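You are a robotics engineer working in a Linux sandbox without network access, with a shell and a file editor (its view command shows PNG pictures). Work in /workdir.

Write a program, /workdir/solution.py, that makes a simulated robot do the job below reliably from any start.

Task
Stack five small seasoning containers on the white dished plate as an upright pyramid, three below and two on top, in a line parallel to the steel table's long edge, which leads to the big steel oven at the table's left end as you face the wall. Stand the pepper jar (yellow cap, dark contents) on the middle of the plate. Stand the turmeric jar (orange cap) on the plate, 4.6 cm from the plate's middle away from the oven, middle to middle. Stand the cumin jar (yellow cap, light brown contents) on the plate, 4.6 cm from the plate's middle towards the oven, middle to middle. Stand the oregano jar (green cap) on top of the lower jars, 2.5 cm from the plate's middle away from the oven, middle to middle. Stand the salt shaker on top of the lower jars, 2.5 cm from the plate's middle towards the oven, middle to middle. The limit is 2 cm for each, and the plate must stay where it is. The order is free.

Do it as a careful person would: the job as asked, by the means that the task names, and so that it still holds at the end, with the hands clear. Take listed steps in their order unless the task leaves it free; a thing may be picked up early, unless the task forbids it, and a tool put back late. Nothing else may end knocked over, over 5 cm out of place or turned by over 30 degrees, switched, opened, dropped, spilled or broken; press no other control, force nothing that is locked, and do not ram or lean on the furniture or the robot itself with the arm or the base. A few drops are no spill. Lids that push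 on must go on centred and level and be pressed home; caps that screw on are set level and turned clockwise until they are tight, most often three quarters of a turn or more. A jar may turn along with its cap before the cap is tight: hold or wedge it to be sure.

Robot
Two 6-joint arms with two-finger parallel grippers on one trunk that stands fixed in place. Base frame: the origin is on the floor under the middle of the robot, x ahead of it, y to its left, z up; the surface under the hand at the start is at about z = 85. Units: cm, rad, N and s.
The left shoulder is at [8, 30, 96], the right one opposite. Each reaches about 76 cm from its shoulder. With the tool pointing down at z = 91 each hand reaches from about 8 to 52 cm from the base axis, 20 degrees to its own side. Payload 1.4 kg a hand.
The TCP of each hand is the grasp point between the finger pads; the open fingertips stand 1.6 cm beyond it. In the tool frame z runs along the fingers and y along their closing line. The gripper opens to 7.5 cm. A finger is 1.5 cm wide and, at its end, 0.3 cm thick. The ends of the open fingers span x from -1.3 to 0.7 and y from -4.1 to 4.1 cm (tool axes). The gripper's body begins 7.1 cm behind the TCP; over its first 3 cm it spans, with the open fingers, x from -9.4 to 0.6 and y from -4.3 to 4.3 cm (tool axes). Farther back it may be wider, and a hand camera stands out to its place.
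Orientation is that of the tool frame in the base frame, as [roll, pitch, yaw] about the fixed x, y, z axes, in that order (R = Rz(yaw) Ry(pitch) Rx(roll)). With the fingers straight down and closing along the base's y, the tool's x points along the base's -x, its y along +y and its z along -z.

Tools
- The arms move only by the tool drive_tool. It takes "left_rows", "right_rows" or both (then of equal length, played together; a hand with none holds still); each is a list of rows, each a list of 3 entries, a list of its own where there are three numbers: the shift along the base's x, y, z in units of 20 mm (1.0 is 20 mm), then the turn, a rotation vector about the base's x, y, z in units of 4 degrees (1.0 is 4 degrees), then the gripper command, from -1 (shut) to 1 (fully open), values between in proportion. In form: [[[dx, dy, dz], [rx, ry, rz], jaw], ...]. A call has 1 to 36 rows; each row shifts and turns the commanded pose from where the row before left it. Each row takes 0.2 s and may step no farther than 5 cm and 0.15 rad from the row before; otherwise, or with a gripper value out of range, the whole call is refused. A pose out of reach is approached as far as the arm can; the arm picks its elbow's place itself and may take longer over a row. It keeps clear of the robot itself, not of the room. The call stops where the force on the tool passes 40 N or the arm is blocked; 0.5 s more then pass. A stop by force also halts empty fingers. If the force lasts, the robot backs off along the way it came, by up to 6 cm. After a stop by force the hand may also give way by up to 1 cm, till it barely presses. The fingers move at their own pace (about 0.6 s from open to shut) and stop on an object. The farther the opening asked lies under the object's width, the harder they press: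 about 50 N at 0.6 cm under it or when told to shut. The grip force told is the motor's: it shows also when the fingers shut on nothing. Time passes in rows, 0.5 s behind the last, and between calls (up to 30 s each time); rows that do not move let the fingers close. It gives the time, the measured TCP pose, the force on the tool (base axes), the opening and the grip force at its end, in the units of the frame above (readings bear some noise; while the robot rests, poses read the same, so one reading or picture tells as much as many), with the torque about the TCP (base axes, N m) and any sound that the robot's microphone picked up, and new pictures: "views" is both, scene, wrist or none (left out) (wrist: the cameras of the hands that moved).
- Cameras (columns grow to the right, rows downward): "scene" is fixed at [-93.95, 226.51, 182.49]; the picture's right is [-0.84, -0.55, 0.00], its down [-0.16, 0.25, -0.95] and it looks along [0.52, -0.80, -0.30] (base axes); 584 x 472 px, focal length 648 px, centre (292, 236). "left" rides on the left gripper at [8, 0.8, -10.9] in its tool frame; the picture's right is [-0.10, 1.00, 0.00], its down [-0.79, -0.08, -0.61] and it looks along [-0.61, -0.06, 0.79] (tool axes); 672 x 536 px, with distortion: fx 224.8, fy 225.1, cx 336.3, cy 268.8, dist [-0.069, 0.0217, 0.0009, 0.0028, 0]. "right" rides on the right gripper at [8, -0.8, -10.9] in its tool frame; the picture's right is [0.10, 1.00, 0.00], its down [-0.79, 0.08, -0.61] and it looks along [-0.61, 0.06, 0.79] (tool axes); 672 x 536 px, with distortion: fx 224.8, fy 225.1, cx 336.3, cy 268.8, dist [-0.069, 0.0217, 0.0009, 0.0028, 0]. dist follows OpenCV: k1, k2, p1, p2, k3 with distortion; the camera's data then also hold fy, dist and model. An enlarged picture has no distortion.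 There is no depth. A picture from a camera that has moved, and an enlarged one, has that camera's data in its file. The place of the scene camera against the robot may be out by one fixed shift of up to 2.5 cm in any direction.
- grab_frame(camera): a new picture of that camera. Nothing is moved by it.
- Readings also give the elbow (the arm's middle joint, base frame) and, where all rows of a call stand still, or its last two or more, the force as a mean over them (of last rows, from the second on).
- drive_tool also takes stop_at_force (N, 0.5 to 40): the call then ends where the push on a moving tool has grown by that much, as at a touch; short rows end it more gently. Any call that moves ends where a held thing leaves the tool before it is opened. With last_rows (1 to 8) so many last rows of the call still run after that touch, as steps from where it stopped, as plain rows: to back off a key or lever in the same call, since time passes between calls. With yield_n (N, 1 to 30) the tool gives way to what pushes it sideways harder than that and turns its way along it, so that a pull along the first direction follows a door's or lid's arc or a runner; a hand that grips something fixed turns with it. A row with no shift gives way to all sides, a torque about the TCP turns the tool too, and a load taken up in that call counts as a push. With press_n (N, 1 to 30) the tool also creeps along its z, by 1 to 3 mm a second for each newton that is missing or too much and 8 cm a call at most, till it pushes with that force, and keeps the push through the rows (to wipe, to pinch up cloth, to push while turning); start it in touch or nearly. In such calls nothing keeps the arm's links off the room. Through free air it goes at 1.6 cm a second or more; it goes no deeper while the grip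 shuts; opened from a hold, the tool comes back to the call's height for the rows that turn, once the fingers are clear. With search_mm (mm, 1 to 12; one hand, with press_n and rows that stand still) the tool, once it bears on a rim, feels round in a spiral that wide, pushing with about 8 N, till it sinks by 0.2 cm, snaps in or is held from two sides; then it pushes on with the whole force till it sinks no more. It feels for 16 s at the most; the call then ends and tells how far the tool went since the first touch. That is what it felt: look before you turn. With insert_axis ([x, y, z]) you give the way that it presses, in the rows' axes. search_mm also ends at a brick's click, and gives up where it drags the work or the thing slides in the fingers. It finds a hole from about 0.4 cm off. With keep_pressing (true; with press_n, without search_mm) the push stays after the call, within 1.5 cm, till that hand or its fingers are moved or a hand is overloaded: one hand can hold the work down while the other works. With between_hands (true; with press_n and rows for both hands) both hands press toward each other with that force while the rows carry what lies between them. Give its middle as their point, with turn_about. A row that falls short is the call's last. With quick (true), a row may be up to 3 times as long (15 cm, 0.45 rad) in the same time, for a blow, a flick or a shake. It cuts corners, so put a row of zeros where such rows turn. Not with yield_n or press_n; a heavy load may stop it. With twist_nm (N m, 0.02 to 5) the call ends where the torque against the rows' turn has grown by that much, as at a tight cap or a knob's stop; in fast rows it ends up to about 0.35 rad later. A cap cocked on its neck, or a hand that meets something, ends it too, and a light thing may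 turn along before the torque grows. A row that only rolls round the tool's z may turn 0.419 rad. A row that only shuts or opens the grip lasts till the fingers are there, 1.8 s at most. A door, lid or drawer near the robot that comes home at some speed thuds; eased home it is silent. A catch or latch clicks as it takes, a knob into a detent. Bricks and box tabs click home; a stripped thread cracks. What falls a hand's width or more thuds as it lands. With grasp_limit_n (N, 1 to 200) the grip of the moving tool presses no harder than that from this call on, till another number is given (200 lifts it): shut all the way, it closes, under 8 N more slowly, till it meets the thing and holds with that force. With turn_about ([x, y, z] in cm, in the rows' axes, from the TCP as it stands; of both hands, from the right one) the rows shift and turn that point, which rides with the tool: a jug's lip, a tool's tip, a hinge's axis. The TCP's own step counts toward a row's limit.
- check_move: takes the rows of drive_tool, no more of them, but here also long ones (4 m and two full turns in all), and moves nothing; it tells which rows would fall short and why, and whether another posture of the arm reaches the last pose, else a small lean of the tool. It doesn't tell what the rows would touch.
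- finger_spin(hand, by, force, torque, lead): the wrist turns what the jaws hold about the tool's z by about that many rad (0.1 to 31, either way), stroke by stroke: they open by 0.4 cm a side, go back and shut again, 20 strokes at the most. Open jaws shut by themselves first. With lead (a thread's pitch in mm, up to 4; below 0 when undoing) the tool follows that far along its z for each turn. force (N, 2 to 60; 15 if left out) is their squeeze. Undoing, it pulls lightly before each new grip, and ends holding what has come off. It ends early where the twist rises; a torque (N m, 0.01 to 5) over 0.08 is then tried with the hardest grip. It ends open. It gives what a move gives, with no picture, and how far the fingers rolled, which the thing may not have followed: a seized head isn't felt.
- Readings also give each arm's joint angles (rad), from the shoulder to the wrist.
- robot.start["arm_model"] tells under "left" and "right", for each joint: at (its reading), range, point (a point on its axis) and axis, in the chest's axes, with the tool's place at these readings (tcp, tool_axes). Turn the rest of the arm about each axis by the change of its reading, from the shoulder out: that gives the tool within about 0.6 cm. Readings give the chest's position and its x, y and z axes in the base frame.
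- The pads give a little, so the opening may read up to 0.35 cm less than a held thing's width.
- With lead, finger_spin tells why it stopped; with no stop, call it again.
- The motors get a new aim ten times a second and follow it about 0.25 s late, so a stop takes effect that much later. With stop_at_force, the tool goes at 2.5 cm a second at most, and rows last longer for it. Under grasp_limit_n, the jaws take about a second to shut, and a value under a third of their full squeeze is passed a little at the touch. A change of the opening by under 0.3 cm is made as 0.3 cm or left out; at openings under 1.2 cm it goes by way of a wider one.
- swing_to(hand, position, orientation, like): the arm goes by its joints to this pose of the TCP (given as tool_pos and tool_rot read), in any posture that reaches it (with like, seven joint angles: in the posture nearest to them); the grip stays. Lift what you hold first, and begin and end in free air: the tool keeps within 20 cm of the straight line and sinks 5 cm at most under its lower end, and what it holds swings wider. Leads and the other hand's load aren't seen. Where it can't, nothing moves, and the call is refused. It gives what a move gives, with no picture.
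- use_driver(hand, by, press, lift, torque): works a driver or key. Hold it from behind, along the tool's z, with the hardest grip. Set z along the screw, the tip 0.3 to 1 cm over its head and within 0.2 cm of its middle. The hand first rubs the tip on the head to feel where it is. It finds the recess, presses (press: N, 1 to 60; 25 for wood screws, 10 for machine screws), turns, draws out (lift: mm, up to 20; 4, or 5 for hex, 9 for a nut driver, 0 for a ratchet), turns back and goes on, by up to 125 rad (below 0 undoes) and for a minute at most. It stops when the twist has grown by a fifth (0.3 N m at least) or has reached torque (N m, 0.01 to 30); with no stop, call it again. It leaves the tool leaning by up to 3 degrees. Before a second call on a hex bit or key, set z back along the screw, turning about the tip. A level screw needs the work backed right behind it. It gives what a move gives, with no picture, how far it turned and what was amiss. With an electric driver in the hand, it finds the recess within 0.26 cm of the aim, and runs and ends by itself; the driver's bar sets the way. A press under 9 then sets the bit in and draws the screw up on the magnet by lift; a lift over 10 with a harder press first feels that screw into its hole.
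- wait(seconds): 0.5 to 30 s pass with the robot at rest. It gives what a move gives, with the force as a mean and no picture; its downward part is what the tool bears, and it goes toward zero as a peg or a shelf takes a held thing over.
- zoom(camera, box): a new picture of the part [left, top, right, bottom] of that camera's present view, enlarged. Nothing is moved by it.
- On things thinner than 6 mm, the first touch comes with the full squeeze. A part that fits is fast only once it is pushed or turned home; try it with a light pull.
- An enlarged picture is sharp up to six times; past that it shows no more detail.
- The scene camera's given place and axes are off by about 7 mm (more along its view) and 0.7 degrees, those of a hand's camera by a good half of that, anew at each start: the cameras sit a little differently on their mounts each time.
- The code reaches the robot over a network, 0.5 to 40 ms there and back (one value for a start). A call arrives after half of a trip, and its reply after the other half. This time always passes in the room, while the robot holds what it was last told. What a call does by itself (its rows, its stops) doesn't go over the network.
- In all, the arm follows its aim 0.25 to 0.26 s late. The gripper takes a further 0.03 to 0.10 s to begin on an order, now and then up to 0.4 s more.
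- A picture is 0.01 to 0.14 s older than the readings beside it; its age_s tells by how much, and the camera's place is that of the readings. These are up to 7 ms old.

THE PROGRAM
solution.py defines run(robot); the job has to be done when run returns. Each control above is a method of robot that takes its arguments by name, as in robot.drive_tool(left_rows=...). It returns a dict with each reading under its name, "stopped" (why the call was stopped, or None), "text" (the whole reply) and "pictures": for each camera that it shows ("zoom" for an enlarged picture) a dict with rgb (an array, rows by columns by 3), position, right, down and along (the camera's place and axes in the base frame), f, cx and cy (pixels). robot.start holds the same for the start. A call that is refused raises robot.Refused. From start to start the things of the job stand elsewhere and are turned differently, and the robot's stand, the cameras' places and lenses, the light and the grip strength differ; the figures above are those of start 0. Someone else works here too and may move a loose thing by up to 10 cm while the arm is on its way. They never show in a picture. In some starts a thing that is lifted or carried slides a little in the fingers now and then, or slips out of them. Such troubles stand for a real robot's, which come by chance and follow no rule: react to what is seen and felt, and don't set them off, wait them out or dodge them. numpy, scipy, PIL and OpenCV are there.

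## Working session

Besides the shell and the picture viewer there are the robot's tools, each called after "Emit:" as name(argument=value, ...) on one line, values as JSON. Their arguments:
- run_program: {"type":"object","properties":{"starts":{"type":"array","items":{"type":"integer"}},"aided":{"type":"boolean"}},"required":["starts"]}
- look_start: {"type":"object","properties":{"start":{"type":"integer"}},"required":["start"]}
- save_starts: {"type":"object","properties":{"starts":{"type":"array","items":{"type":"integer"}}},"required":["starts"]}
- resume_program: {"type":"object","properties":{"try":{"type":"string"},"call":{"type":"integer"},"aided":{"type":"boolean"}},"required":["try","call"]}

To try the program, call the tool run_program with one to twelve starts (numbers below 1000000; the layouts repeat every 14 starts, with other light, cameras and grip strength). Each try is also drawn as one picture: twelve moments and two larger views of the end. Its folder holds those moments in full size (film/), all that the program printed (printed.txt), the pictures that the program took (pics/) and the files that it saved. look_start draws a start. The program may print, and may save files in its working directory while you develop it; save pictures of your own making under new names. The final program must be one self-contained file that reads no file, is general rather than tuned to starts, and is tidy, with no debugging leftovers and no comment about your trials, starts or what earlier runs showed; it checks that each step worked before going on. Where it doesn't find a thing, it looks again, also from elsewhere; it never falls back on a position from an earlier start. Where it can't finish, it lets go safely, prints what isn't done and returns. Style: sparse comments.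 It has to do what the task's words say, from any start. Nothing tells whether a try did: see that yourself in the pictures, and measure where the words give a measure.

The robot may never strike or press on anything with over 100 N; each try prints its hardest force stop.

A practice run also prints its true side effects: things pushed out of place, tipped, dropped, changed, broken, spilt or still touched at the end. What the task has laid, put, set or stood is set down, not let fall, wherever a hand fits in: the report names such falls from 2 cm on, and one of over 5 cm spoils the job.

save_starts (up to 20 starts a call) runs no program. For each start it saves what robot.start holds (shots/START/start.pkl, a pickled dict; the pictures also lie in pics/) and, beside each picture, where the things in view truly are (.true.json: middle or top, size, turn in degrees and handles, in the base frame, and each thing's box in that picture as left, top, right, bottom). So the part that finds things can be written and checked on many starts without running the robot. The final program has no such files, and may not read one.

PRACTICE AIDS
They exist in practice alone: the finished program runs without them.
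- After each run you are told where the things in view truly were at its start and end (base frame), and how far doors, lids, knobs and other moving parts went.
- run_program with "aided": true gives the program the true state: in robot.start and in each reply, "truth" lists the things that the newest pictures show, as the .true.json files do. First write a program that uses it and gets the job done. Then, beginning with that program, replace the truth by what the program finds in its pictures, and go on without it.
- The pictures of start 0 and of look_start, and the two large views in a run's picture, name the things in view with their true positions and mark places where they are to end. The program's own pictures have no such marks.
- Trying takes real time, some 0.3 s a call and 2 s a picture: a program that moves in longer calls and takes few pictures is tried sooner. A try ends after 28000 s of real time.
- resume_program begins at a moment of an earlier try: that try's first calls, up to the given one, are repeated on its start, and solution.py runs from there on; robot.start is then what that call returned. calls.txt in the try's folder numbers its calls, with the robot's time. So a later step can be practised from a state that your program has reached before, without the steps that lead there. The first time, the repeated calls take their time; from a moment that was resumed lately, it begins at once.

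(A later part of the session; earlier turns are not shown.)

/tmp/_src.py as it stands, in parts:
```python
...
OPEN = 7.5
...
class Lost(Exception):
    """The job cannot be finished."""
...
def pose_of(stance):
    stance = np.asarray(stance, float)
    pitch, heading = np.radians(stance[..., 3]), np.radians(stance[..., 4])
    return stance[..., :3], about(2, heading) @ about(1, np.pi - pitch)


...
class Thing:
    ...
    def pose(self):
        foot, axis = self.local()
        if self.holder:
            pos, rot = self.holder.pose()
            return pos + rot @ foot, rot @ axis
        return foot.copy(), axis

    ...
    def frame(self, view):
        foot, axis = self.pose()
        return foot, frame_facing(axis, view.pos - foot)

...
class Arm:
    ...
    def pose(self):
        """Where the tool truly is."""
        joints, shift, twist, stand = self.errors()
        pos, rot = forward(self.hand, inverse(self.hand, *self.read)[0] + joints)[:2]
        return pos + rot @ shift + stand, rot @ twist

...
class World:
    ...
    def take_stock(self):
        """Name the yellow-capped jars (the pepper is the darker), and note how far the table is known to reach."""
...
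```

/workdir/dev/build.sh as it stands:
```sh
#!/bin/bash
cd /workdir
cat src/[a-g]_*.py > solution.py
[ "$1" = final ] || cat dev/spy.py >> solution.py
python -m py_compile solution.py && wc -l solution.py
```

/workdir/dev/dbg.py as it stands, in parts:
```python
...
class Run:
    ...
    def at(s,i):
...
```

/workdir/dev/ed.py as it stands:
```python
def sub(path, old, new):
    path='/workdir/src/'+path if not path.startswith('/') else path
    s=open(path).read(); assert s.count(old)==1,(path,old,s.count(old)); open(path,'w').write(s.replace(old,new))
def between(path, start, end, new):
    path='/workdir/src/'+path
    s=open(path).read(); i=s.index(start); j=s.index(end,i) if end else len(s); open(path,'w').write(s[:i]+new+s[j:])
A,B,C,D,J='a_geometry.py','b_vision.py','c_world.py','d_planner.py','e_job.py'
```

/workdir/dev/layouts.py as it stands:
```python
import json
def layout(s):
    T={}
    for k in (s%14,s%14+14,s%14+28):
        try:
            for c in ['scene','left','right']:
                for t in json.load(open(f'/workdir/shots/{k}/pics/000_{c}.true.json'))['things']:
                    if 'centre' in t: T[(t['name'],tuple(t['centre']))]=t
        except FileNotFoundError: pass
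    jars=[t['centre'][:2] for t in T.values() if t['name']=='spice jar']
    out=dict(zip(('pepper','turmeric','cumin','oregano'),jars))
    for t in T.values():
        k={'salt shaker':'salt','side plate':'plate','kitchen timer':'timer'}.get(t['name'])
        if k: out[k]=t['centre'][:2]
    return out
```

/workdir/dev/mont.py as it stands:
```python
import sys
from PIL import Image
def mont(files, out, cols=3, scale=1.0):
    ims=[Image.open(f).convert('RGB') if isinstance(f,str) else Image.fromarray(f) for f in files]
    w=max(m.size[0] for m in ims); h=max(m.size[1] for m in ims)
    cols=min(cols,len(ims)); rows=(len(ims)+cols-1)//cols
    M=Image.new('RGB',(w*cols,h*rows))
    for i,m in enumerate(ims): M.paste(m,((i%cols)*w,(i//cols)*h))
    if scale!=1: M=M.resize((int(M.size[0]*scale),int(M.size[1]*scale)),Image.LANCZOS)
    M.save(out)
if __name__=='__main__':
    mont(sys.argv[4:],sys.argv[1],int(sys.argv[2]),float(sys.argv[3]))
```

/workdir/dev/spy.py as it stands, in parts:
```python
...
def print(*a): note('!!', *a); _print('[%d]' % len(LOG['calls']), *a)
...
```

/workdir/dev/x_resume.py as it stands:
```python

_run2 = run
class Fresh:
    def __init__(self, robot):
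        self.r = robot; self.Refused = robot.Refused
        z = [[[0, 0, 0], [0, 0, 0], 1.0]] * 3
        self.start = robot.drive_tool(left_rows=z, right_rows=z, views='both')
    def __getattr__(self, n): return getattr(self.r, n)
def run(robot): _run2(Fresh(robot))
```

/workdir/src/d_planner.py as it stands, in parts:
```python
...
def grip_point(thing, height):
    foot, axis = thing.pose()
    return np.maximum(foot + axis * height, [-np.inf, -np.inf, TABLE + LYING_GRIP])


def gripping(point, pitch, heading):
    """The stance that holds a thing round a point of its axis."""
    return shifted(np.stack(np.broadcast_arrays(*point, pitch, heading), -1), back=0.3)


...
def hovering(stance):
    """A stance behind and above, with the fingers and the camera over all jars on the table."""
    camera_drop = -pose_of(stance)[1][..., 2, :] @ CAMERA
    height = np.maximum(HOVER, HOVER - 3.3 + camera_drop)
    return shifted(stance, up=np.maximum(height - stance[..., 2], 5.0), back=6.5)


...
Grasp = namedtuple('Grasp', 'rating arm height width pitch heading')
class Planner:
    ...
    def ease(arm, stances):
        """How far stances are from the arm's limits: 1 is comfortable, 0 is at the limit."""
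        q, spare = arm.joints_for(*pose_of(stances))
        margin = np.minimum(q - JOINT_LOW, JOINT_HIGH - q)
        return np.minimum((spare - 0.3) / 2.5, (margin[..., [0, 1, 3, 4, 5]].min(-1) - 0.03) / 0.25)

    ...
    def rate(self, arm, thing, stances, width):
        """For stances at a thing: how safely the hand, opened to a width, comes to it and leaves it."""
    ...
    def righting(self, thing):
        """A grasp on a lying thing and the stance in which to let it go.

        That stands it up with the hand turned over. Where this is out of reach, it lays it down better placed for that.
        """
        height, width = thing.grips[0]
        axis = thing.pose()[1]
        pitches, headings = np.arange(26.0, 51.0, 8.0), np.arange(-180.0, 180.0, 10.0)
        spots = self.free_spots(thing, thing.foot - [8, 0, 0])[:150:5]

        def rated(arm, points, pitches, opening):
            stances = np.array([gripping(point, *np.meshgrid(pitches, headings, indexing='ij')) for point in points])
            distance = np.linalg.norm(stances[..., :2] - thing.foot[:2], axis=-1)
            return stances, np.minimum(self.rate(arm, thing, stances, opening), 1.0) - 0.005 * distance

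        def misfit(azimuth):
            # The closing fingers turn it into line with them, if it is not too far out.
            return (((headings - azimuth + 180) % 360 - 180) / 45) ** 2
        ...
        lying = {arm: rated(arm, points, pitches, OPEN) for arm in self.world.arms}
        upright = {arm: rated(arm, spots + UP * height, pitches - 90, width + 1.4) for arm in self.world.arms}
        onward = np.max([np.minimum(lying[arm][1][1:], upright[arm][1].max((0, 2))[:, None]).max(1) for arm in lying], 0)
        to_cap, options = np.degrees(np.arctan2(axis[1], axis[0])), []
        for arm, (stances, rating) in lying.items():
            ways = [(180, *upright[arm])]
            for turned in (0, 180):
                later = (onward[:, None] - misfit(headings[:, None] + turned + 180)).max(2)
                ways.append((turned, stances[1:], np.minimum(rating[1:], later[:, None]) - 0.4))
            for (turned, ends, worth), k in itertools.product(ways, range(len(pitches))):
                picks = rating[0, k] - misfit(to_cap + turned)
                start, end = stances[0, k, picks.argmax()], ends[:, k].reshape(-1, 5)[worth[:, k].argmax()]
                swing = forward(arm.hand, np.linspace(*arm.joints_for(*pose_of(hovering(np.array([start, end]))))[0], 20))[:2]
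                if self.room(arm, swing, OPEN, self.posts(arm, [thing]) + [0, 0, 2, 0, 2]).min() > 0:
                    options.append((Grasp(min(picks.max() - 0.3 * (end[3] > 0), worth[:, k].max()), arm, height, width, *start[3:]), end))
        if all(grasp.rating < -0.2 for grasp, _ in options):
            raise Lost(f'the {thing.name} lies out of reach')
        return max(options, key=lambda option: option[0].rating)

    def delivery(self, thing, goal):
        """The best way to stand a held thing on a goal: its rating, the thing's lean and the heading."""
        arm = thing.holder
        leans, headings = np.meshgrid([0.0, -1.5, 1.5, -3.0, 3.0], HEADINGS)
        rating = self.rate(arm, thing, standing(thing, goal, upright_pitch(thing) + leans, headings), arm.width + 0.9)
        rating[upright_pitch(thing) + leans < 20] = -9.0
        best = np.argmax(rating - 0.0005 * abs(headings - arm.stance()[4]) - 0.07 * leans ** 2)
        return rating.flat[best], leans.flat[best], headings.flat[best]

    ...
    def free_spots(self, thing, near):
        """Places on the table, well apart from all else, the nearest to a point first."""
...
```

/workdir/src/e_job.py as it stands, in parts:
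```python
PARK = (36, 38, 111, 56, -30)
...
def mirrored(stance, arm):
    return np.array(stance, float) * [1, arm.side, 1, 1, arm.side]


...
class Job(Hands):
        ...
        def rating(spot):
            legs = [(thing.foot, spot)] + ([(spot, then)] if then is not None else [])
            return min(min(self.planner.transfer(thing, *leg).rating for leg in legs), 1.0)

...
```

```bash
cd /workdir; ls runs/021_start0; grep -v "drive" runs/021_start0/notes.txt | cut -c1-220 | tail -45; grep drive runs/021_start0/notes.txt | cut -c1-170 | tail -28
```

```text
calls.txt
film
film.png
log.pkl
notes.txt
pics
printed.txt
solution.py
[16 138s]    obs 9 r   pep 0.9 -0.2,0.9,-0.1 | cum 0.9 -1.2,1.3,0.0 | tur 0.9 -0.1,1.2,0.0 | tim 1.0 -0.7,1.6,-0.0 | pla 1.0 -0.8,1.2,-0.0
[16 138s]    sweep salt 6 ([39.  43.5 85. ],0.63)
[16 138s]    obs 10 l   pep 0.9 -0.3,0.9,-0.1 | cum 0.9 -1.3,1.4,0.0 | tur 0.9 -0.1,1.2,0.0 | ore 0.1 -9.0,8.5,2.8 t0/90 | tim 1.0 -0.7,1.6,-0.0 | pla 1.0 -0.8,1.2,-0.0
[16 138s]    sweep salt 6 ([39.  43.5 85. ],0.62)
[16 138s]    obs 11 r   pep 0.8 -0.3,0.9,-0.1 | cum 0.9 -1.3,1.3,0.0 | tur 0.9 -0.2,1.1,0.0 | ore 0.1 -9.0,8.5,2.8 t0/90 | tim 1.0 -0.7,1.6,-0.0 | pla 1.0 -0.8,1.2,-0.0
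[16 138s] >> withdraw (left)
[17 150s] >> withdraw (right)
[19 151s]    sweep salt 1 ([32. 11. 85.],0.47)
[19 151s]    obs 12 l   pep 0.9 -0.3,0.9,-0.1 | cum 0.9 -1.3,1.4,0.0 | tur 0.8 -0.2,1.2,0.0 | ore 0.1 -9.0,8.5,2.8 t0/90 | tim 1.0 -0.7,1.6,-0.0 | pla 1.0 -0.8,1.2,-0.0
[20 151s]    sweep salt 2 ([ 50.5 -11.5  85. ],0.39)
[20 151s]    obs 13 r   pep 0.8 -0.3,0.9,-0.1 | cum 0.9 -1.3,1.4,0.0 | tur 0.9 -0.2,1.1,0.0 | ore 0.1 -9.0,8.5,2.8 t0/90 | tim 0.9 -0.8,1.6,-0.0 | pla 0.9 -0.8,1.2,-0.0
[20 151s]    route (left,[ 35.  36. 112.  40.   5.]) -> [[ 35.  36. 112.  40.   5.]]
[22 156s]    sweep salt 3 ([41.5 44.  85. ],0.58)
[22 156s]    obs 14 l   pep 0.9 -0.3,0.9,-0.1 | cum 0.9 -1.3,1.3,0.0 | tur 0.8 -0.1,1.1,0.0 | ore 0.2 -9.0,8.5,2.8 t0/90 | sal 0.6 -3.6,0.1,2.5 t0/93 | tim 1.0 -0.7,1.5,0.0 | pla 1.0 -0.8,1.2,-0.0
[22 156s]    route (right,[ 35. -36. 112.  40.  -5.]) -> [[ 35. -36. 112.  40.  -5.]]
[24 161s]    obs 15 r   tur 0.8 -0.2,1.2,0.0 | tim 1.0 -0.7,1.6,-0.0
[24 161s]    find_lying oregano False ([47.51 11.31 87.15],[-0.84  0.55 -0.01])
[24 161s]    sweep salt 4 ([41.5 45.  85. ],0.65)
[24 161s]    find_lying salt False ([39.76 43.49 87.05],[ 0.93  0.36 -0.04])
[24 161s] >> stand_up (oregano)
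[24 161s]    righting (oregano) -> ((0.48,left,5.2,4.25,50.,-30.),[ 52.97   9.8   90.2  -40.   100.  ])
[24 161s]    route (right,[ 36. -38. 111.  56.  30.]) -> [[ 36. -38. 111.  56.  30.]]
[25 172s]    route (left,[ 37.27  17.6  102.5   50.   -30.  ]) -> [[ 37.27  17.6  102.5   50.   -30.  ]]
[27 175s]    obs 16 l   pep 1.0 -0.2,1.1,-0.1 | cum 0.9 -1.2,1.5,0.0 | tur 0.8 -0.1,1.3,0.0 | ore 0.8 -0.5,1.1,-0.1 t91/90 | tim 1.0 -0.6,1.7,0.0 | pla 1.0 -0.7,1.4,-0.0
[29 179s]    obs 17 l   pep 0.8 -0.3,1.1,-0.1 | tur 0.8 -0.1,1.3,0.0 | ore 0.9 -0.4,1.0,-0.1 t91/90 | tim 1.0 -0.7,1.7,-0.0 | pla 1.0 -0.8,1.4,-0.0
[31 182s]    obs 18 l   pep 0.9 -0.3,1.1,-0.0 | tur 0.8 -0.1,1.3,0.0 | ore 1.0 -0.4,0.9,-0.1 t91/90 | tim 1.0 -0.7,1.7,-0.0 | pla 0.8 -0.8,1.4,-0.0
[43 226s] >> withdraw (left)
[48 243s] >> withdraw (left)
[49 244s] >> withdraw (right)
[50 245s]    route (left,[ 36.  38. 111.  56. -30.]) -> [[ 36.  38. 111.  56. -30.]]
[52 248s]    obs 19 l   pep 0.9 -0.4,1.1,-0.1 | cum 0.9 -1.3,1.5,0.0 | tur 0.8 -0.1,1.4,0.0 | ore 0.8 -0.4,1.4,-0.0 | tim 1.0 -0.7,1.7,-0.0 | pla 1.0 -0.8,1.3,-0.0
[53 248s]    obs 20 r   pep 0.8 -0.3,1.1,-0.0 | cum 0.9 -1.3,1.5,0.0 | tur 0.9 -0.2,1.4,0.0 | ore 0.8 -0.4,1.3,-0.0 | sal 0.6 -1.2,1.1,-0.0 t93/93 | tim 0.9 -0.7,1.7,-0.0 | pla 1.0 -0.8,1.3,-0.0
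[53 248s]    route (left,[ 35.  36. 112.  40.   5.]) -> [[ 35.  36. 112.  40.   5.]]
[55 251s]    obs 21 l   pep 0.9 -0.3,1.1,-0.0 | cum 0.9 -1.3,1.5,0.0 | tur 0.9 -0.2,1.4,0.0 | ore 0.8 -0.4,1.3,-0.0 | sal 1.0 -1.2,1.1,-0.0 t93/93 | tim 1.0 -0.7,1.7,-0.0 | pla 1.0 -0.8,1.3,-0.0
[55 251s]    route (right,[ 35. -36. 112.  40.  -5.]) -> [[ 35. -36. 112.  40.  -5.]]
[57 255s]    obs 22 r   tur 0.8 -0.2,1.4,0.0 | ore 0.7 -0.4,1.3,-0.0 | tim 0.9 -0.7,1.7,-0.0
[57 255s]    find_lying oregano False ([53.51  9.59 84.99],[0. 0. 1.])
[57 255s] >> stand_up (salt)
[57 255s] >> give_up (the salt lies out of reach)
[57 255s] >> withdraw (left)
[58 257s] >> withdraw (right)
[59 258s]    route (left,[ 36.  38. 111.  56. -30.]) -> [[ 36.  38. 111.  56. -30.]]
[60 261s]    route (right,[ 36. -38. 111.  56.  30.]) -> [[ 36. -38. 111.  56.  30.]]
[61 264s] !! Stopped, the salt lies out of reach. Not in place: pepper, cumin, turmeric, oregano, salt
[61 264s] cpu 24.610061721
[21 156s]       drive l 14 [ 35.12  36.14 111.99  40.65   4.64] w 7.49 0.1 ('spic', 90) ('salt', 93) F [-2.6, 0.6, -4.5]  
[23 161s]       drive r 14 [ 35.12 -35.93 112.11  40.56  -4.6 ] w 7.49 0.0 ('spic', 90) ('salt', 93) F [-1.9, -1.2, -1.3]  
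[25 172s]       drive r 14 [ 35.86 -38.1  111.03  55.91  29.35] w 7.49 0.0 ('spic', 90) ('salt', 93) F [-0.5, 2.3, -2.1]  
[26 175s]       drive l 13 [ 37.17  17.69 102.61  49.76 -29.7 ] w 7.49 0.0 ('spic', 90) ('salt', 93) F [0.4, 0.8, 2.2]  
[28 179s]       drive l 16 [ 39.75  16.1   90.61  50.23 -30.68] w 7.49 0.0 ('spic', 90) ('salt', 93) F [-0.2, 1.0, 2.2]  
[30 182s]       drive l 11 [ 43.01  14.27  87.2   50.15 -30.17] w 7.49 0.1 ('spic', 90) ('salt', 93) F [-3.8, 2.7, 1.4]  
[32 184s]       drive l 2 [ 43.15  14.14  87.35  50.25 -29.92] w 4.16 28.8 ('spic', 90) ('salt', 93) F [-2.9, 0.7, -0.4]  
[33 186s]       drive l 8 [ 42.34  14.55  89.99  48.22 -29.88] w 4.16 28.2 ('spic', 88) ('salt', 93) F [-1.6, 0.1, -5.2]  
[34 188s]       drive l 4 [ 43.26  14.02  90.99  50.49 -30.04] w 4.16 28.7 ('spic', 91) ('salt', 93) F [-1.9, 1.0, -2.8]  
[35 192s]       drive l 17 [ 37.9   17.28 102.35  50.42 -29.78] w 4.16 28.5 ('spic', 91) ('salt', 93) F [-0.6, -1.5, -3.4]  
[39 217s]       drive l 119 [ 51.97  16.21 102.72 -35.84  99.49] w 4.16 29.1 ('spic', 5) ('salt', 93) F [-7.1, -1.7, -3.5]  
[40 221s]       drive l 14 [ 53.07   9.94  94.51 -40.2  100.41] w 4.16 28.6 ('salt', 93) F [-3.2, 0.9, 0.2]  
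[41 224s]       drive l 10 [ 53.08   9.82  90.27 -40.37 100.38] w 4.16 28.7 ('salt', 93) F [-0.1, 0.0, 1.0]  
[42 224s]       drive l 2 [ 53.09   9.83  90.24 -40.66 100.36] w 4.16 28.5 ('salt', 93) F [-0.1, -0.3, 1.7]  
[43 226s]       drive l 2 [ 53.07   9.82  90.24 -40.55 100.33] w 5.64 0.1 ('salt', 93) F [-2.8, 0.8, 0.2]  
[44 228s]       drive l 11 [ 52.42  13.29  93.44 -41.34 100.1 ] w 5.64 0.1 ('salt', 93) F [0.9, -1.6, -2.3]  
[45 230s]       drive l 6 [ 51.98  16.34 102.92 -40.51  99.95] w 5.64 0.2 ('salt', 93) F [-4.2, -1.2, -3.6]  
[46 231s]       drive l 2 [ 52.04  16.34 103.02 -40.49 100.26] w 7.49 0.1 ('salt', 93) F [3.8, 0.4, 0.9]  
[48 243s]       drive l 53 [ 37.47  17.47 102.45  50.07 -30.21] w 7.49 0.1 ('salt', 93) F [3.2, -0.2, 1.8]  
[49 244s]       drive l 2 [ 37.47  17.47 102.45  50.07 -30.21] w 7.49 0.1 ('salt', 93) F [2.7, 0.4, 2.2]  
[50 245s]       drive r 2 [ 35.83 -38.09 111.03  55.85  29.33] w 7.49 0.1 ('salt', 93) F [-0.6, 2.4, -2.7]  
[51 248s]       drive l 13 [ 36.06  38.   110.76  55.46 -29.95] w 7.49 0.1 ('salt', 93) F [-0.3, -4.9, -3.9]  
[54 251s]       drive l 14 [ 35.1   36.02 112.14  41.11   4.63] w 7.49 0.1 ('salt', 93) F [-1.1, 1.8, -3.9]  
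[56 255s]       drive r 14 [ 35.04 -36.14 112.03  40.21  -4.71] w 7.49 0.1 ('salt', 93) F [-2.3, -0.6, -3.4]  
[58 257s]       drive l 2 [ 35.08  36.05 112.18  41.18   4.81] w 7.49 0.0 ('salt', 93) F [-1.7, 0.5, -2.4]  
[59 258s]       drive r 2 [ 35.05 -36.15 112.06  40.29  -4.74] w 7.49 0.0 ('salt', 93) F [-2.3, -0.8, -2.4]  
[60 261s]       drive l 14 [ 35.93  38.   110.97  55.52 -29.61] w 7.49 0.1 ('salt', 93) F [-0.5, -1.7, -1.8]  
[61 264s]       drive r 14 [ 35.98 -37.88 111.08  56.15  29.79] w 7.49 0.1 ('salt', 93) F [-0.1, 1.7, -1.1]  
```

View /workdir/runs/021_start0/film.png

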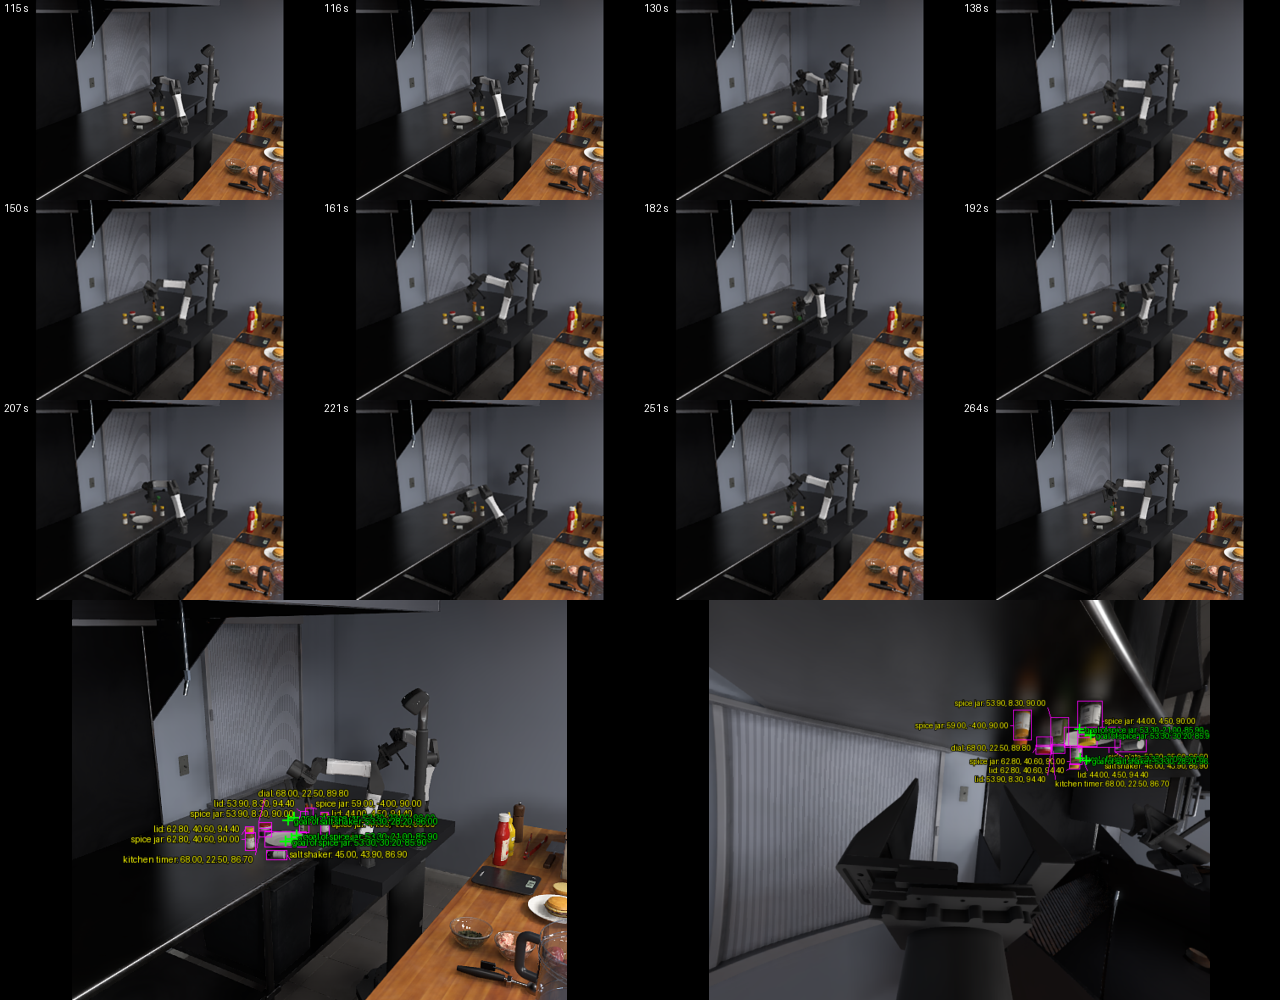

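```bash
cd /workdir; cat dev/dbg.py; cat dev/t34.py
```

```text
import sys, pickle, json, time
sys.path.insert(0,'/workdir/dev')
from mont import mont
def load(parts='abc'):
    import glob
    g={}
    src=''.join(open(f).read() for f in sorted(glob.glob('/workdir/src/[%s]_*.py'%parts)))
    open('/tmp/_src.py','w').write(src)
    exec(compile(src,'/tmp/_src.py','exec'),g); return g
globals().update(load('abcdefg'))
np.set_printoptions(precision=2, suppress=True, linewidth=170)
def truth_of(start):
    th = {}
    for c in ['scene', 'left', 'right']:
        for t in json.load(open(f'/workdir/shots/{start%14}/pics/000_{c}.true.json'))['things']:
            if 'centre' in t: th[(t['name'], tuple(t['centre']))] = t
    return list(th.values())
def overlay(W,view,k=2,crop=None,gamma=0.7):
    im=cv2.resize((255*np.clip(view.rgb/255,0,1)**gamma).astype(np.uint8),None,fx=k,fy=k,interpolation=cv2.INTER_CUBIC)
    for t in W.in_view(view):
        for pts,n,*_ in t.outlines(view):
            for u in view.project(pts): cv2.circle(im,tuple(np.int32(((u+.5)*k-.5)*4)),4,(255,0,255) if not t.misses else (0,255,255),-1,cv2.LINE_AA,2)
    if crop: im=im[crop[1]*k:crop[3]*k,crop[0]*k:crop[2]*k]
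    return im
def err(W,truth):
    out=[]
    for t in W.things:
        if not t.known: out.append(t.name[:3]+' ?'); continue
        nm={'salt':'salt shaker','plate':'side plate','timer':'kitchen timer'}.get(t.name,'spice jar')
        c=[np.array(x['centre'][:2])-t.foot[:2] for x in truth if x['name']==nm]
        out.append(t.name[:3]+(' %5.2f %5.2f'%tuple(-min(c,key=np.linalg.norm)) if c else ' -'))
    return ' | '.join(out)
import glob, os
from PIL import Image
def pictures(run):
    out=[]
    for f in sorted(glob.glob(run+'/pics/*.png')):
        n,cam=os.path.basename(f)[:-4].split('_')
        d=json.load(open(f[:-4]+'.json')); d['file']=f; out.append((int(n),cam,d))
    return out
def rgb(d): return {**d,'rgb':np.array(Image.open(d['file']).convert('RGB'))}
def start_of(s): return pickle.load(open(f'/workdir/shots/{s}/start.pkl','rb'))
def errl(W,s):
    from layouts import layout
    L=layout(s); out=[]
    for t in W.things:
        if not t.known: out.append(t.name[:3]+' ?'); continue
        c=[np.array(L[k])-t.foot[:2] for k in (('pepper','cumin') if t.colour=='yellow' else (t.name,)) if k in L]
        out.append(t.name[:3]+('!' if t.misses else ' ')+('%5.2f %5.2f'%tuple(-min(c,key=np.linalg.norm)) if c else ' -'))
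    return ' | '.join(out)
class Run:
        s.path=path if path.startswith('/') else '/workdir/runs/'+path; s.log=pickle.load(open(s.path+'/log.pkl','rb')); P=pictures(s.path)
        first=min(n for n,c,d in P if c=='left')
        if sum(n==first for n,c,d in P)<2: first=next(n for n,c,d in P if n>first and c=='left')
        s.start=dict(s.log['start']); s.start['pictures']={c:{**s.start['pictures'][c],'rgb':rgb(d)['rgb']} for n,c,d in P if n==first and c in s.start['pictures']}
        s.files=[d['file'] for n,c,d in P if n>first]
        s.pics=[p for _,_,r in s.log['calls'] for p in r['pictures'].values()]
    def picture(s,k): return {**s.pics[k],'rgb':np.array(Image.open(s.files[k]).convert('RGB'))}
    def at(s,i):
        o=s.log['obs'][i]; W=World(s.start); arms={a.hand:a for a in W.arms}
        n=min(len(W.state),len(o['state'])); W.state[:n]=o['state'][:n]; W.cov[:n,:n]=o['cov'][:n,:n]
        for t,(name,ax,h,k,m) in zip(W.things,o['things']):
            t.name,t.rest_axis,t.holder,t.known,t.misses=name,ax,arms.get(h),k,m; setattr(W,name,t)
        for k,t in enumerate(W.things):
            if t.holder:
                j=i
                while s.log['obs'][j-1]['things'][k][2]: j-=1
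                st=s.log['obs'][j]['state'][t.index]; t.as_taken=(st[:3],turn(st[3:])@s.log['obs'][j]['things'][k][1])
        for a,(p,c) in zip(W.arms,o['arms']): a.pictured_at,a.camera_shift=p,c
        v=arms[o['hand']].view_of(s.picture(o['number'])); v.readings=o['readings']; v.truth=o['truth']; W.recall(v)
        return W,v
def brief(r): return ' '.join('%s %.2f'%(t.name[:3],x) for t,x in r.items())
# offline: righting plans and routes for made-up lying things
import sys; sys.path.insert(0,'/workdir/dev')
from dbg import *
from layouts import layout
from multiprocessing import Pool
def job(seed):
    rng=np.random.default_rng(seed); s=seed%14; W=World(start_of(s)); P=Planner(W)
    for k,v in layout(s).items(): getattr(W,k).put(np.r_[v,85.])
    W.pepper.shades,W.cumin.shades=(0,),(1,); W.take_stock()
    order=list(PYRAMID); n=rng.integers(5); t=getattr(W,order[n])
    for name in order[:n]: getattr(W,name).put(W.plate.foot+[0,PYRAMID[name][0],.62+10.3*bool(PYRAMID[name][1])])
    home=t.foot
    for _ in range(200):
        az=rng.uniform(-np.pi,np.pi); ax=np.array([np.cos(az),np.sin(az),0]); mid=home+(W.plate.foot-home)*rng.uniform(0,.5)+ax*5
        t.put(mid-ax*5+UP*2.14,ax)
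        if mid[0]>42 and all(np.hypot(a[0]-b[0],a[1]-b[1])>a[2]+b[2] for a in t.posts() for b in P.posts(None,[t])[1:]): break
    def setarm(a,stance): a.read=pose_of(stance)
    out='%d %s (%.0f,%.0f) az%.0f:'%(seed,t.name[:3],*mid[:2],np.degrees(az)); t0=time.time()
    for step in range(3):
        for a in W.arms: setarm(a,mirrored(PARK,a))
        G,end=P.righting(t); a=G.arm
        out+=' %s %.1f p%d h%d>%d'%(a.hand[0],G.rating,G.pitch,G.heading,end[4])
        if G.rating<-0.1: return out+' UNREACHABLE'
        g=gripping(grip_point(t,G.height),G.pitch,G.heading)
        try: P.route(a,hovering(g))
        except Trouble: return out+' NOWAY'
        setarm(a,g); h=np.radians(G.heading); d=np.array([np.cos(h),np.sin(h),0]); d*=np.sign(d@t.pose()[1])
        t.put(grip_point(t,G.height)-d*G.height-0.16*UP,d,holder=a); setarm(a,end); t.put(*t.pose())
        if end[3]<0: return out+' OK' +('' if t.upright else ' WRONG')+' %.0fs'%(time.time()-t0)
    return out+' LOOP'
if __name__=='__main__':
    res=Pool(2).map(job,range(int(sys.argv[1]),int(sys.argv[2])),1)
    for r in res:
        if len(sys.argv)>3 or 'OK ' not in r or 'WRONG' in r: print(r)
    print(sum('OK ' in r for r in res),len(res))
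```

```bash
cd /workdir; cat > dev/t35.py <<'EOF'
import sys; sys.path.insert(0,'/workdir/dev')
from dbg import *
R=Run('021_start0'); W,v=R.at(22); W.pepper.shades,W.cumin.shades=(0,),(1,); W.take_stock(); P=Planner(W)
for a in W.arms: a.read=pose_of(mirrored(PARK,a))
t=W.salt; print(t.pose(), W.extent, W.plate.foot)
pitches, headings = np.arange(26.0, 75.0, 8.0), np.arange(-60.0, 100.0, 10.0)
a=W.arms[0]
st=gripping(grip_point(t,4.2),*np.meshgrid(pitches,headings,indexing='ij'))
print(headings); print(P.rate(a,t,st,OPEN)); print(P.rate(a,t,st,6.0)); print(P.ease(a,st)); print(P.ease(a,hovering(st)))
EOF
python dev/t35.py
```

```text
(array([39.73, 43.48, 87.05]), array([ 0.93,  0.36, -0.04])) (array([ 41.47, -20.  ]), array([70.39, 44.29])) [52.48 26.94 84.96]
[-60. -50. -40. -30. -20. -10.   0.  10.  20.  30.  40.  50.  60.  70.  80.  90.]
[[-9.13 -9.12  0.31  0.57  0.65  0.66  0.67  0.68  0.69  0.69  0.68  0.67  0.66  0.65  0.42  0.14]
 [-9.13 -9.12  0.48  0.73  0.74  0.75  0.76  0.77  0.78  0.77  0.76  0.75  0.74  0.73  0.62  0.26]
 [-9.13 -9.12  0.7   0.89  0.9   0.91  0.92  0.93  0.94  0.93  0.92  0.91  0.9   0.89  0.87  0.42]
 [-9.13 -9.12  0.76  0.91  0.92  0.93  0.94  0.95  0.96  0.95  0.94  0.93  0.92  0.91  0.71 -1.21]
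 [-9.13 -9.12 -0.93 -0.78 -0.77 -0.76 -0.75 -0.74 -0.73 -0.74 -0.75 -0.76 -0.77 -0.78 -0.79 -9.11]
 [-9.13 -9.12 -2.68 -2.47 -2.46 -2.45 -2.44 -2.43 -2.42 -2.43 -2.44 -2.45 -2.46 -2.47 -2.47 -9.11]
 [-9.13 -9.12 -9.11 -4.18 -4.09 -4.08 -4.07 -4.06 -4.05 -4.06 -4.07 -4.08 -4.09 -4.1  -4.16 -9.11]]
[[-9.13 -9.12  0.31  0.57  0.65  0.66  0.67  0.68  0.69  0.69  0.68  0.67  0.66  0.65  0.42  0.14]
 [-9.13 -9.12  0.48  0.73  0.74  0.75  0.76  0.77  0.78  0.77  0.76  0.75  0.74  0.73  0.62  0.26]
 [-9.13 -9.12  0.7   0.89  0.9   0.91  0.92  0.93  0.94  0.93  0.92  0.91  0.9   0.89  0.87  0.42]
 [-9.13 -9.12  0.76  0.91  0.92  0.93  0.94  0.95  0.96  0.95  0.94  0.93  0.92  0.91  0.71 -1.21]
 [-9.13 -9.12 -0.93 -0.78 -0.77 -0.76 -0.75 -0.74 -0.73 -0.74 -0.75 -0.76 -0.77 -0.78 -0.79 -9.11]
 [-9.13 -9.12 -2.68 -2.47 -2.46 -2.45 -2.44 -2.43 -2.42 -2.43 -2.44 -2.45 -2.46 -2.47 -2.47 -9.11]
 [-9.13 -9.12 -9.11 -4.18 -4.09 -4.08 -4.07 -4.06 -4.05 -4.06 -4.07 -4.08 -4.09 -4.1  -4.16 -9.11]]
[[ 2.09  2.54  2.97  3.35  3.69  3.96  4.16  4.29  4.35  4.33  4.23  4.05  3.81  3.5   3.13  2.72]
 [ 1.89  2.68  3.29  3.84  4.22  4.57  4.97  5.15  5.23  5.2   5.06  4.82  4.46  4.04  3.52  2.79]
 [ 1.59  2.53  3.17  3.41  3.76  4.2   4.7   5.25  5.83  5.58  5.02  4.49  4.03  3.64  3.36  2.62]
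 [ 1.23  2.3   2.59  2.87  3.29  3.81  4.43  4.98  4.87  4.92  4.78  4.14  3.58  3.12  2.79  2.45]
 [ 0.75  1.9   2.01  2.33  2.81  3.43  4.16  3.91  3.8   3.85  4.07  3.8   3.14  2.6   2.22  2.03]
 [ 0.09  1.35  1.44  1.79  2.36  3.08  3.01  2.71  2.59  2.65  2.88  3.32  2.72  2.09  1.65  1.46]
 [-0.9   0.81  0.86  1.29  1.95  2.17  1.65  1.35  1.23  1.28  1.52  1.95  2.35  1.63  1.1   0.89]]
[[-0.85 -0.2   0.36  0.85  1.27  1.62  1.87  2.04  2.11  2.08  1.95  1.73  1.42  1.03  0.57  0.03]
 [-1.05 -0.2   0.53  1.18  1.73  2.19  2.52  2.73  2.82  2.78  2.62  2.33  1.93  1.41  0.79  0.09]
 [-1.32 -0.27  0.65  1.49  2.2   2.77  3.19  3.44  3.54  3.49  3.3   2.95  2.44  1.78  0.99  0.1 ]
 [-1.69 -0.41  0.73  1.79  2.7   3.41  3.89  4.17  4.27  4.22  4.01  3.61  3.    2.16  1.15  0.03]
 [-2.19 -0.68  0.73  2.02  2.37  2.94  3.72  4.31  4.17  4.24  4.16  3.31  2.66  2.23  1.26 -0.15]
 [-2.85 -1.15  0.6   1.44  1.82  2.48  3.37  3.98  3.82  3.9   3.86  2.89  2.14  1.65  1.31 -0.52]
 [-4.48 -2.24 -0.1   0.86  1.31  2.06  3.06  3.7   3.51  3.6   3.59  2.51  1.66  1.09  0.89 -1.52]]
```

```bash
cd /workdir; cat > dev/t35.py <<'EOF'
import sys; sys.path.insert(0,'/workdir/dev')
from dbg import *
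R=Run('021_start0'); W,v=R.at(22); W.pepper.shades,W.cumin.shades=(0,),(1,); W.take_stock(); P=Planner(W)
for a in W.arms: a.read=pose_of(mirrored(PARK,a))
t=W.salt
def tr(frame,event,arg):
    if frame.f_code.co_name=='righting':
        def loc(frame,event,arg):
            if event in('return','exception'): global L; L=dict(frame.f_locals)
            return loc
        return loc
sys.settrace(tr)
try: print(P.righting(t))
except Lost as e: print(e)
sys.settrace(None)
print(len(P.free_spots(t,t.foot)))
for s,o in zip(L['spots'],L['onward']): print(s, 'best onward %.2f'%o.max(), L['headings'][o>0.2][[0,-1]] if (o>0.2).any() else '', [round(L['upright'][a][1][list(map(tuple,L['spots'])).index(tuple(s))].max(),2) for a in W.arms])
for g,e in sorted(L['options'],key=lambda o:-o[0].rating)[:6]: print(round(g.rating,2),g.arm.hand,g.pitch,g.heading,e)
print(len(L['options']))
EOF
python dev/t35.py
```

```text
the salt lies out of reach
59
[43.97 41.79 85.  ] best onward 0.90 [-50.  80.] [np.float64(0.9), np.float64(-9.15)]
[64.97 12.5  85.  ] best onward 0.45 [-40. -40.] [np.float64(-9.24), np.float64(-9.28)]
[43.97 -2.5  85.  ] best onward 0.54 [20. 90.] [np.float64(-1.77), np.float64(0.47)]
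[67.97  9.5  85.  ] best onward -0.25  [np.float64(-9.26), np.float64(-9.29)]
[64.97  3.5  85.  ] best onward -0.66  [np.float64(-9.29), np.float64(-9.3)]
[49.97 -8.5  85.  ] best onward 0.66 [-40.  80.] [np.float64(-2.16), np.float64(0.38)]
[ 49.97 -11.5   85.  ] best onward 0.63 [-50.  80.] [np.float64(-9.37), np.float64(0.47)]
[ 55.97 -11.5   85.  ] best onward 0.54 [-30.  70.] [np.float64(-9.37), np.float64(0.41)]
[ 52.97 -14.5   85.  ] best onward 0.62 [-50.  70.] [np.float64(-9.39), np.float64(0.54)]
[67.97 -8.5  85.  ] best onward 0.40 [30. 40.] [np.float64(-9.36), np.float64(-9.34)]
[ 61.97 -14.5   85.  ] best onward 0.54 [-20.  60.] [np.float64(-9.39), np.float64(-9.35)]
[ 61.97 -17.5   85.  ] best onward 0.54 [-30.  60.] [np.float64(-9.41), np.float64(-1.7)]
-0.47 left 50.0 20.0 [ 49.91  -8.2   87.3   50.   -80.  ]
-0.79 left 26.0 20.0 [ 43.91  -2.2   87.3   26.   -80.  ]
-0.85 left 42.0 20.0 [ 49.91  -8.2   87.3   42.   -80.  ]
-0.97 left 34.0 20.0 [ 43.77  42.02  87.3   34.   -50.  ]
-5.67 left 42.0 90.0 [ 43.74  41.98  89.2  -48.   140.  ]
-5.83 left 34.0 90.0 [ 43.74  41.98  89.2  -56.   140.  ]
12
```

```bash
cd /workdir; cat > /tmp/e1.py <<'EOF'
import sys; sys.path.insert(0,'/workdir/dev')
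from ed import *
sub(D,"""        spots = self.free_spots(thing, thing.foot - [8, 0, 0])[:150:5]
""","""        spots = self.free_spots(thing, thing.foot - [8, 0, 0])[:160]
        spots = spots[::len(spots) // 41 + 1]
""")
sub(D,"np.minimum(rating[1:], later[:, None]) - 0.4))","np.minimum(rating[1:], later[:, None])))")
between(D,"                    options.append((Grasp(min(picks.max()","    def delivery(","""                    options.append((Grasp(min(picks.max(), worth[:, k].max()), arm, height, width, *start[3:]), end))
        options = [(grasp, end) for grasp, end in options if grasp.rating > -0.1]
        if not options:
            raise Lost(f'the {thing.name} lies out of reach')
        return max(options, key=lambda option: option[0].rating + 0.4 * (option[1][3] < 0))

""")
sub('/workdir/dev/t34.py',"        G,end=P.righting(t); a=G.arm\n","        try: G,end=P.righting(t); a=G.arm\n        except Lost: return out+' UNREACHABLE'\n")
EOF
python /tmp/e1.py; python dev/t35.py | tail -8; time python dev/t34.py 0 30 v
```

```text
[ 64.97 -14.5   85.  ] best onward 0.65 [-20.  50.] [np.float64(-9.39), np.float64(-9.35)]
[ 67.97 -14.5   85.  ] best onward 0.65 [-10.  40.] [np.float64(-9.4), np.float64(-9.35)]
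[ 67.97 -17.5   85.  ] best onward 0.64 [-20.  40.] [np.float64(-9.41), np.float64(-9.36)]
0.18 left 34.0 20.0 [ 43.86 -11.22  87.3   34.   -70.  ]
0.18 left 50.0 20.0 [ 43.86 -11.22  87.3   50.   -70.  ]
0.15 left 42.0 20.0 [ 43.86 -11.22  87.3   42.   -70.  ]
0.0 left 26.0 20.0 [ 43.82  -8.24  87.3   26.   -60.  ]
4
0 sal (43,38) az-83: l 0.5 p50 h70>140 OK 0s
1 cum (65,41) az162: l 0.8 p50 h-20>130 OK 0s
2 sal (53,22) az-147: l 0.7 p50 h10>110 OK 0s
3 sal (63,35) az30: UNREACHABLE
4 ore (65,-14) az-151: r 0.9 p50 h30>130 OK 0s
5 ore (76,-16) az-77: UNREACHABLE
6 cum (46,14) az-136: r 0.8 p50 h40>-100 OK 0s
7 sal (46,30) az-99: l 0.1 p34 h50>120 OK 0s
8 ore (67,-31) az-39: r 0.4 p42 h-10>80 l 0.6 p50 h-80>90 OK 1s
9 cum (60,27) az100: l 0.3 p50 h-60>-130 OK 0s
10 ore (68,-25) az-105: r -0.0 p50 h40>-110 OK 0s
11 pep (52,-31) az-170: r 1.0 p50 h10>-120 OK 0s
12 ore (65,10) az-115: UNREACHABLE
13 sal (43,28) az161: l 1.0 p50 h-20>120 OK 0s
14 pep (44,15) az130: UNREACHABLE
15 sal (46,33) az114: l 0.8 p50 h-50>120 OK 0s
16 cum (64,19) az-25: l 0.3 p34 h-20>-70 r 0.4 p50 h80>-100 OK 1s
17 ore (57,-13) az-122: r 0.9 p50 h60>140 OK 0s
18 sal (69,31) az78: UNREACHABLE
19 cum (63,23) az79: UNREACHABLE
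20 sal (62,24) az-14: UNREACHABLE
21 tur (54,2) az38: r 0.7 p42 h40>80 l 0.8 p50 h-90>-40 r 0.9 p50 h-40>-100 OK 1s
22 ore (64,-36) az-108: r 0.1 p50 h40>-130 OK 0s
23 pep (52,-7) az-139: r 0.9 p50 h40>-90 OK 0s
24 tur (69,-40) az-34: r 0.1 p42 h-20>90 l 0.3 p34 h-80>100 OK 1s
25 cum (54,1) az-180: l 0.9 p50 h0>100 OK 0s
26 sal (46,46) az-96: l 0.9 p50 h80>-90 OK 0s
27 pep (57,-8) az-67: r -0.0 p50 h70>-90 OK 0s
28 ore (46,8) az-168: r 0.9 p50 h10>-90 OK 0s
29 sal (47,25) az-85: l 0.6 p50 h-60>-90 r 0.8 p50 h90>-80 OK 1s
23 30
real	0m7.336s
user	0m13.528s
sys	0m0.465s
```

```bash
cd /workdir; dev/build.sh; cat dev/x_resume.py >> solution.py
```

```text
1861 solution.py
```

Emit:
resume_program(try="017_start0", call=97, aided=true)

```text
start 0: the program ran to its end; ended at 681 s after 311 calls; force stops 0; side effects: none; picture: runs/022_start0/film.png
truly, at the start (base frame, cm): spice jar middle [44.0, 4.5, 90.0], turned -90.0 degrees; side plate middle [53.3, 25.6, 86.0], turned -90.0 degrees; spice jar middle [59.0, -4.0, 90.0], turned 7.0 degrees; spice jar middle [62.8, 40.6, 90.0], turned -97.0 degrees; spice jar middle [51.2, 8.2, 90.0], turned -87.0 degrees; steel table top top [56.6, 45.0, 85.0], turned -90.0 degrees; salt shaker middle [42.5, 43.3, 89.4], turned 77.0 degrees; lid middle [51.2, 8.2, 94.4], turned -87.0 degrees; lid middle [62.8, 40.6, 94.4], turned -97.0 degrees; lid middle [44.0, 4.5, 94.4], turned -90.0 degrees; dial middle [68.0, 22.5, 89.8], turned to 0.0 degrees (shut 0.0, open 355.0); kitchen timer middle [68.0, 22.5, 86.7], turned -90.0 degrees; box lid middle [67.6, 33.0, 72.0], turned -90.0 degrees; lid middle [59.0, -4.0, 94.4], turned 7.0 degrees; box lid middle [67.6, -11.0, 72.0], turned -90.0 degrees
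truly, at the end (base frame, cm): spice jar middle [53.4, 25.7, 90.6], turned -59.0 degrees; side plate middle [53.3, 25.6, 86.0], turned -90.0 degrees; spice jar middle [52.9, 21.4, 90.6], turned 31.0 degrees; spice jar middle [53.6, 30.3, 90.6], turned -168.0 degrees; spice jar middle [53.1, 23.4, 101.0], turned 97.0 degrees; steel table top top [56.6, 45.0, 85.0], turned -90.0 degrees; salt shaker middle [53.6, 28.4, 100.4], turned 129.0 degrees; lid middle [53.1, 23.4, 105.4], turned 97.0 degrees; lid middle [53.6, 30.3, 95.1], turned -168.0 degrees; lid middle [53.4, 25.7, 95.1], turned -59.0 degrees; lid middle [52.9, 21.4, 95.1], turned 31.0 degrees; dial middle [68.0, 22.5, 89.8], turned to 0.0 degrees (shut 0.0, open 355.0); kitchen timer middle [68.0, 22.5, 86.7], turned -90.0 degrees
truly, parts that move: dial turns from 0 (shut) to 355 (open) degrees: 0 at the start, 0 to 0 on the way, 0 at the end
[310] The pyramid stands.
```

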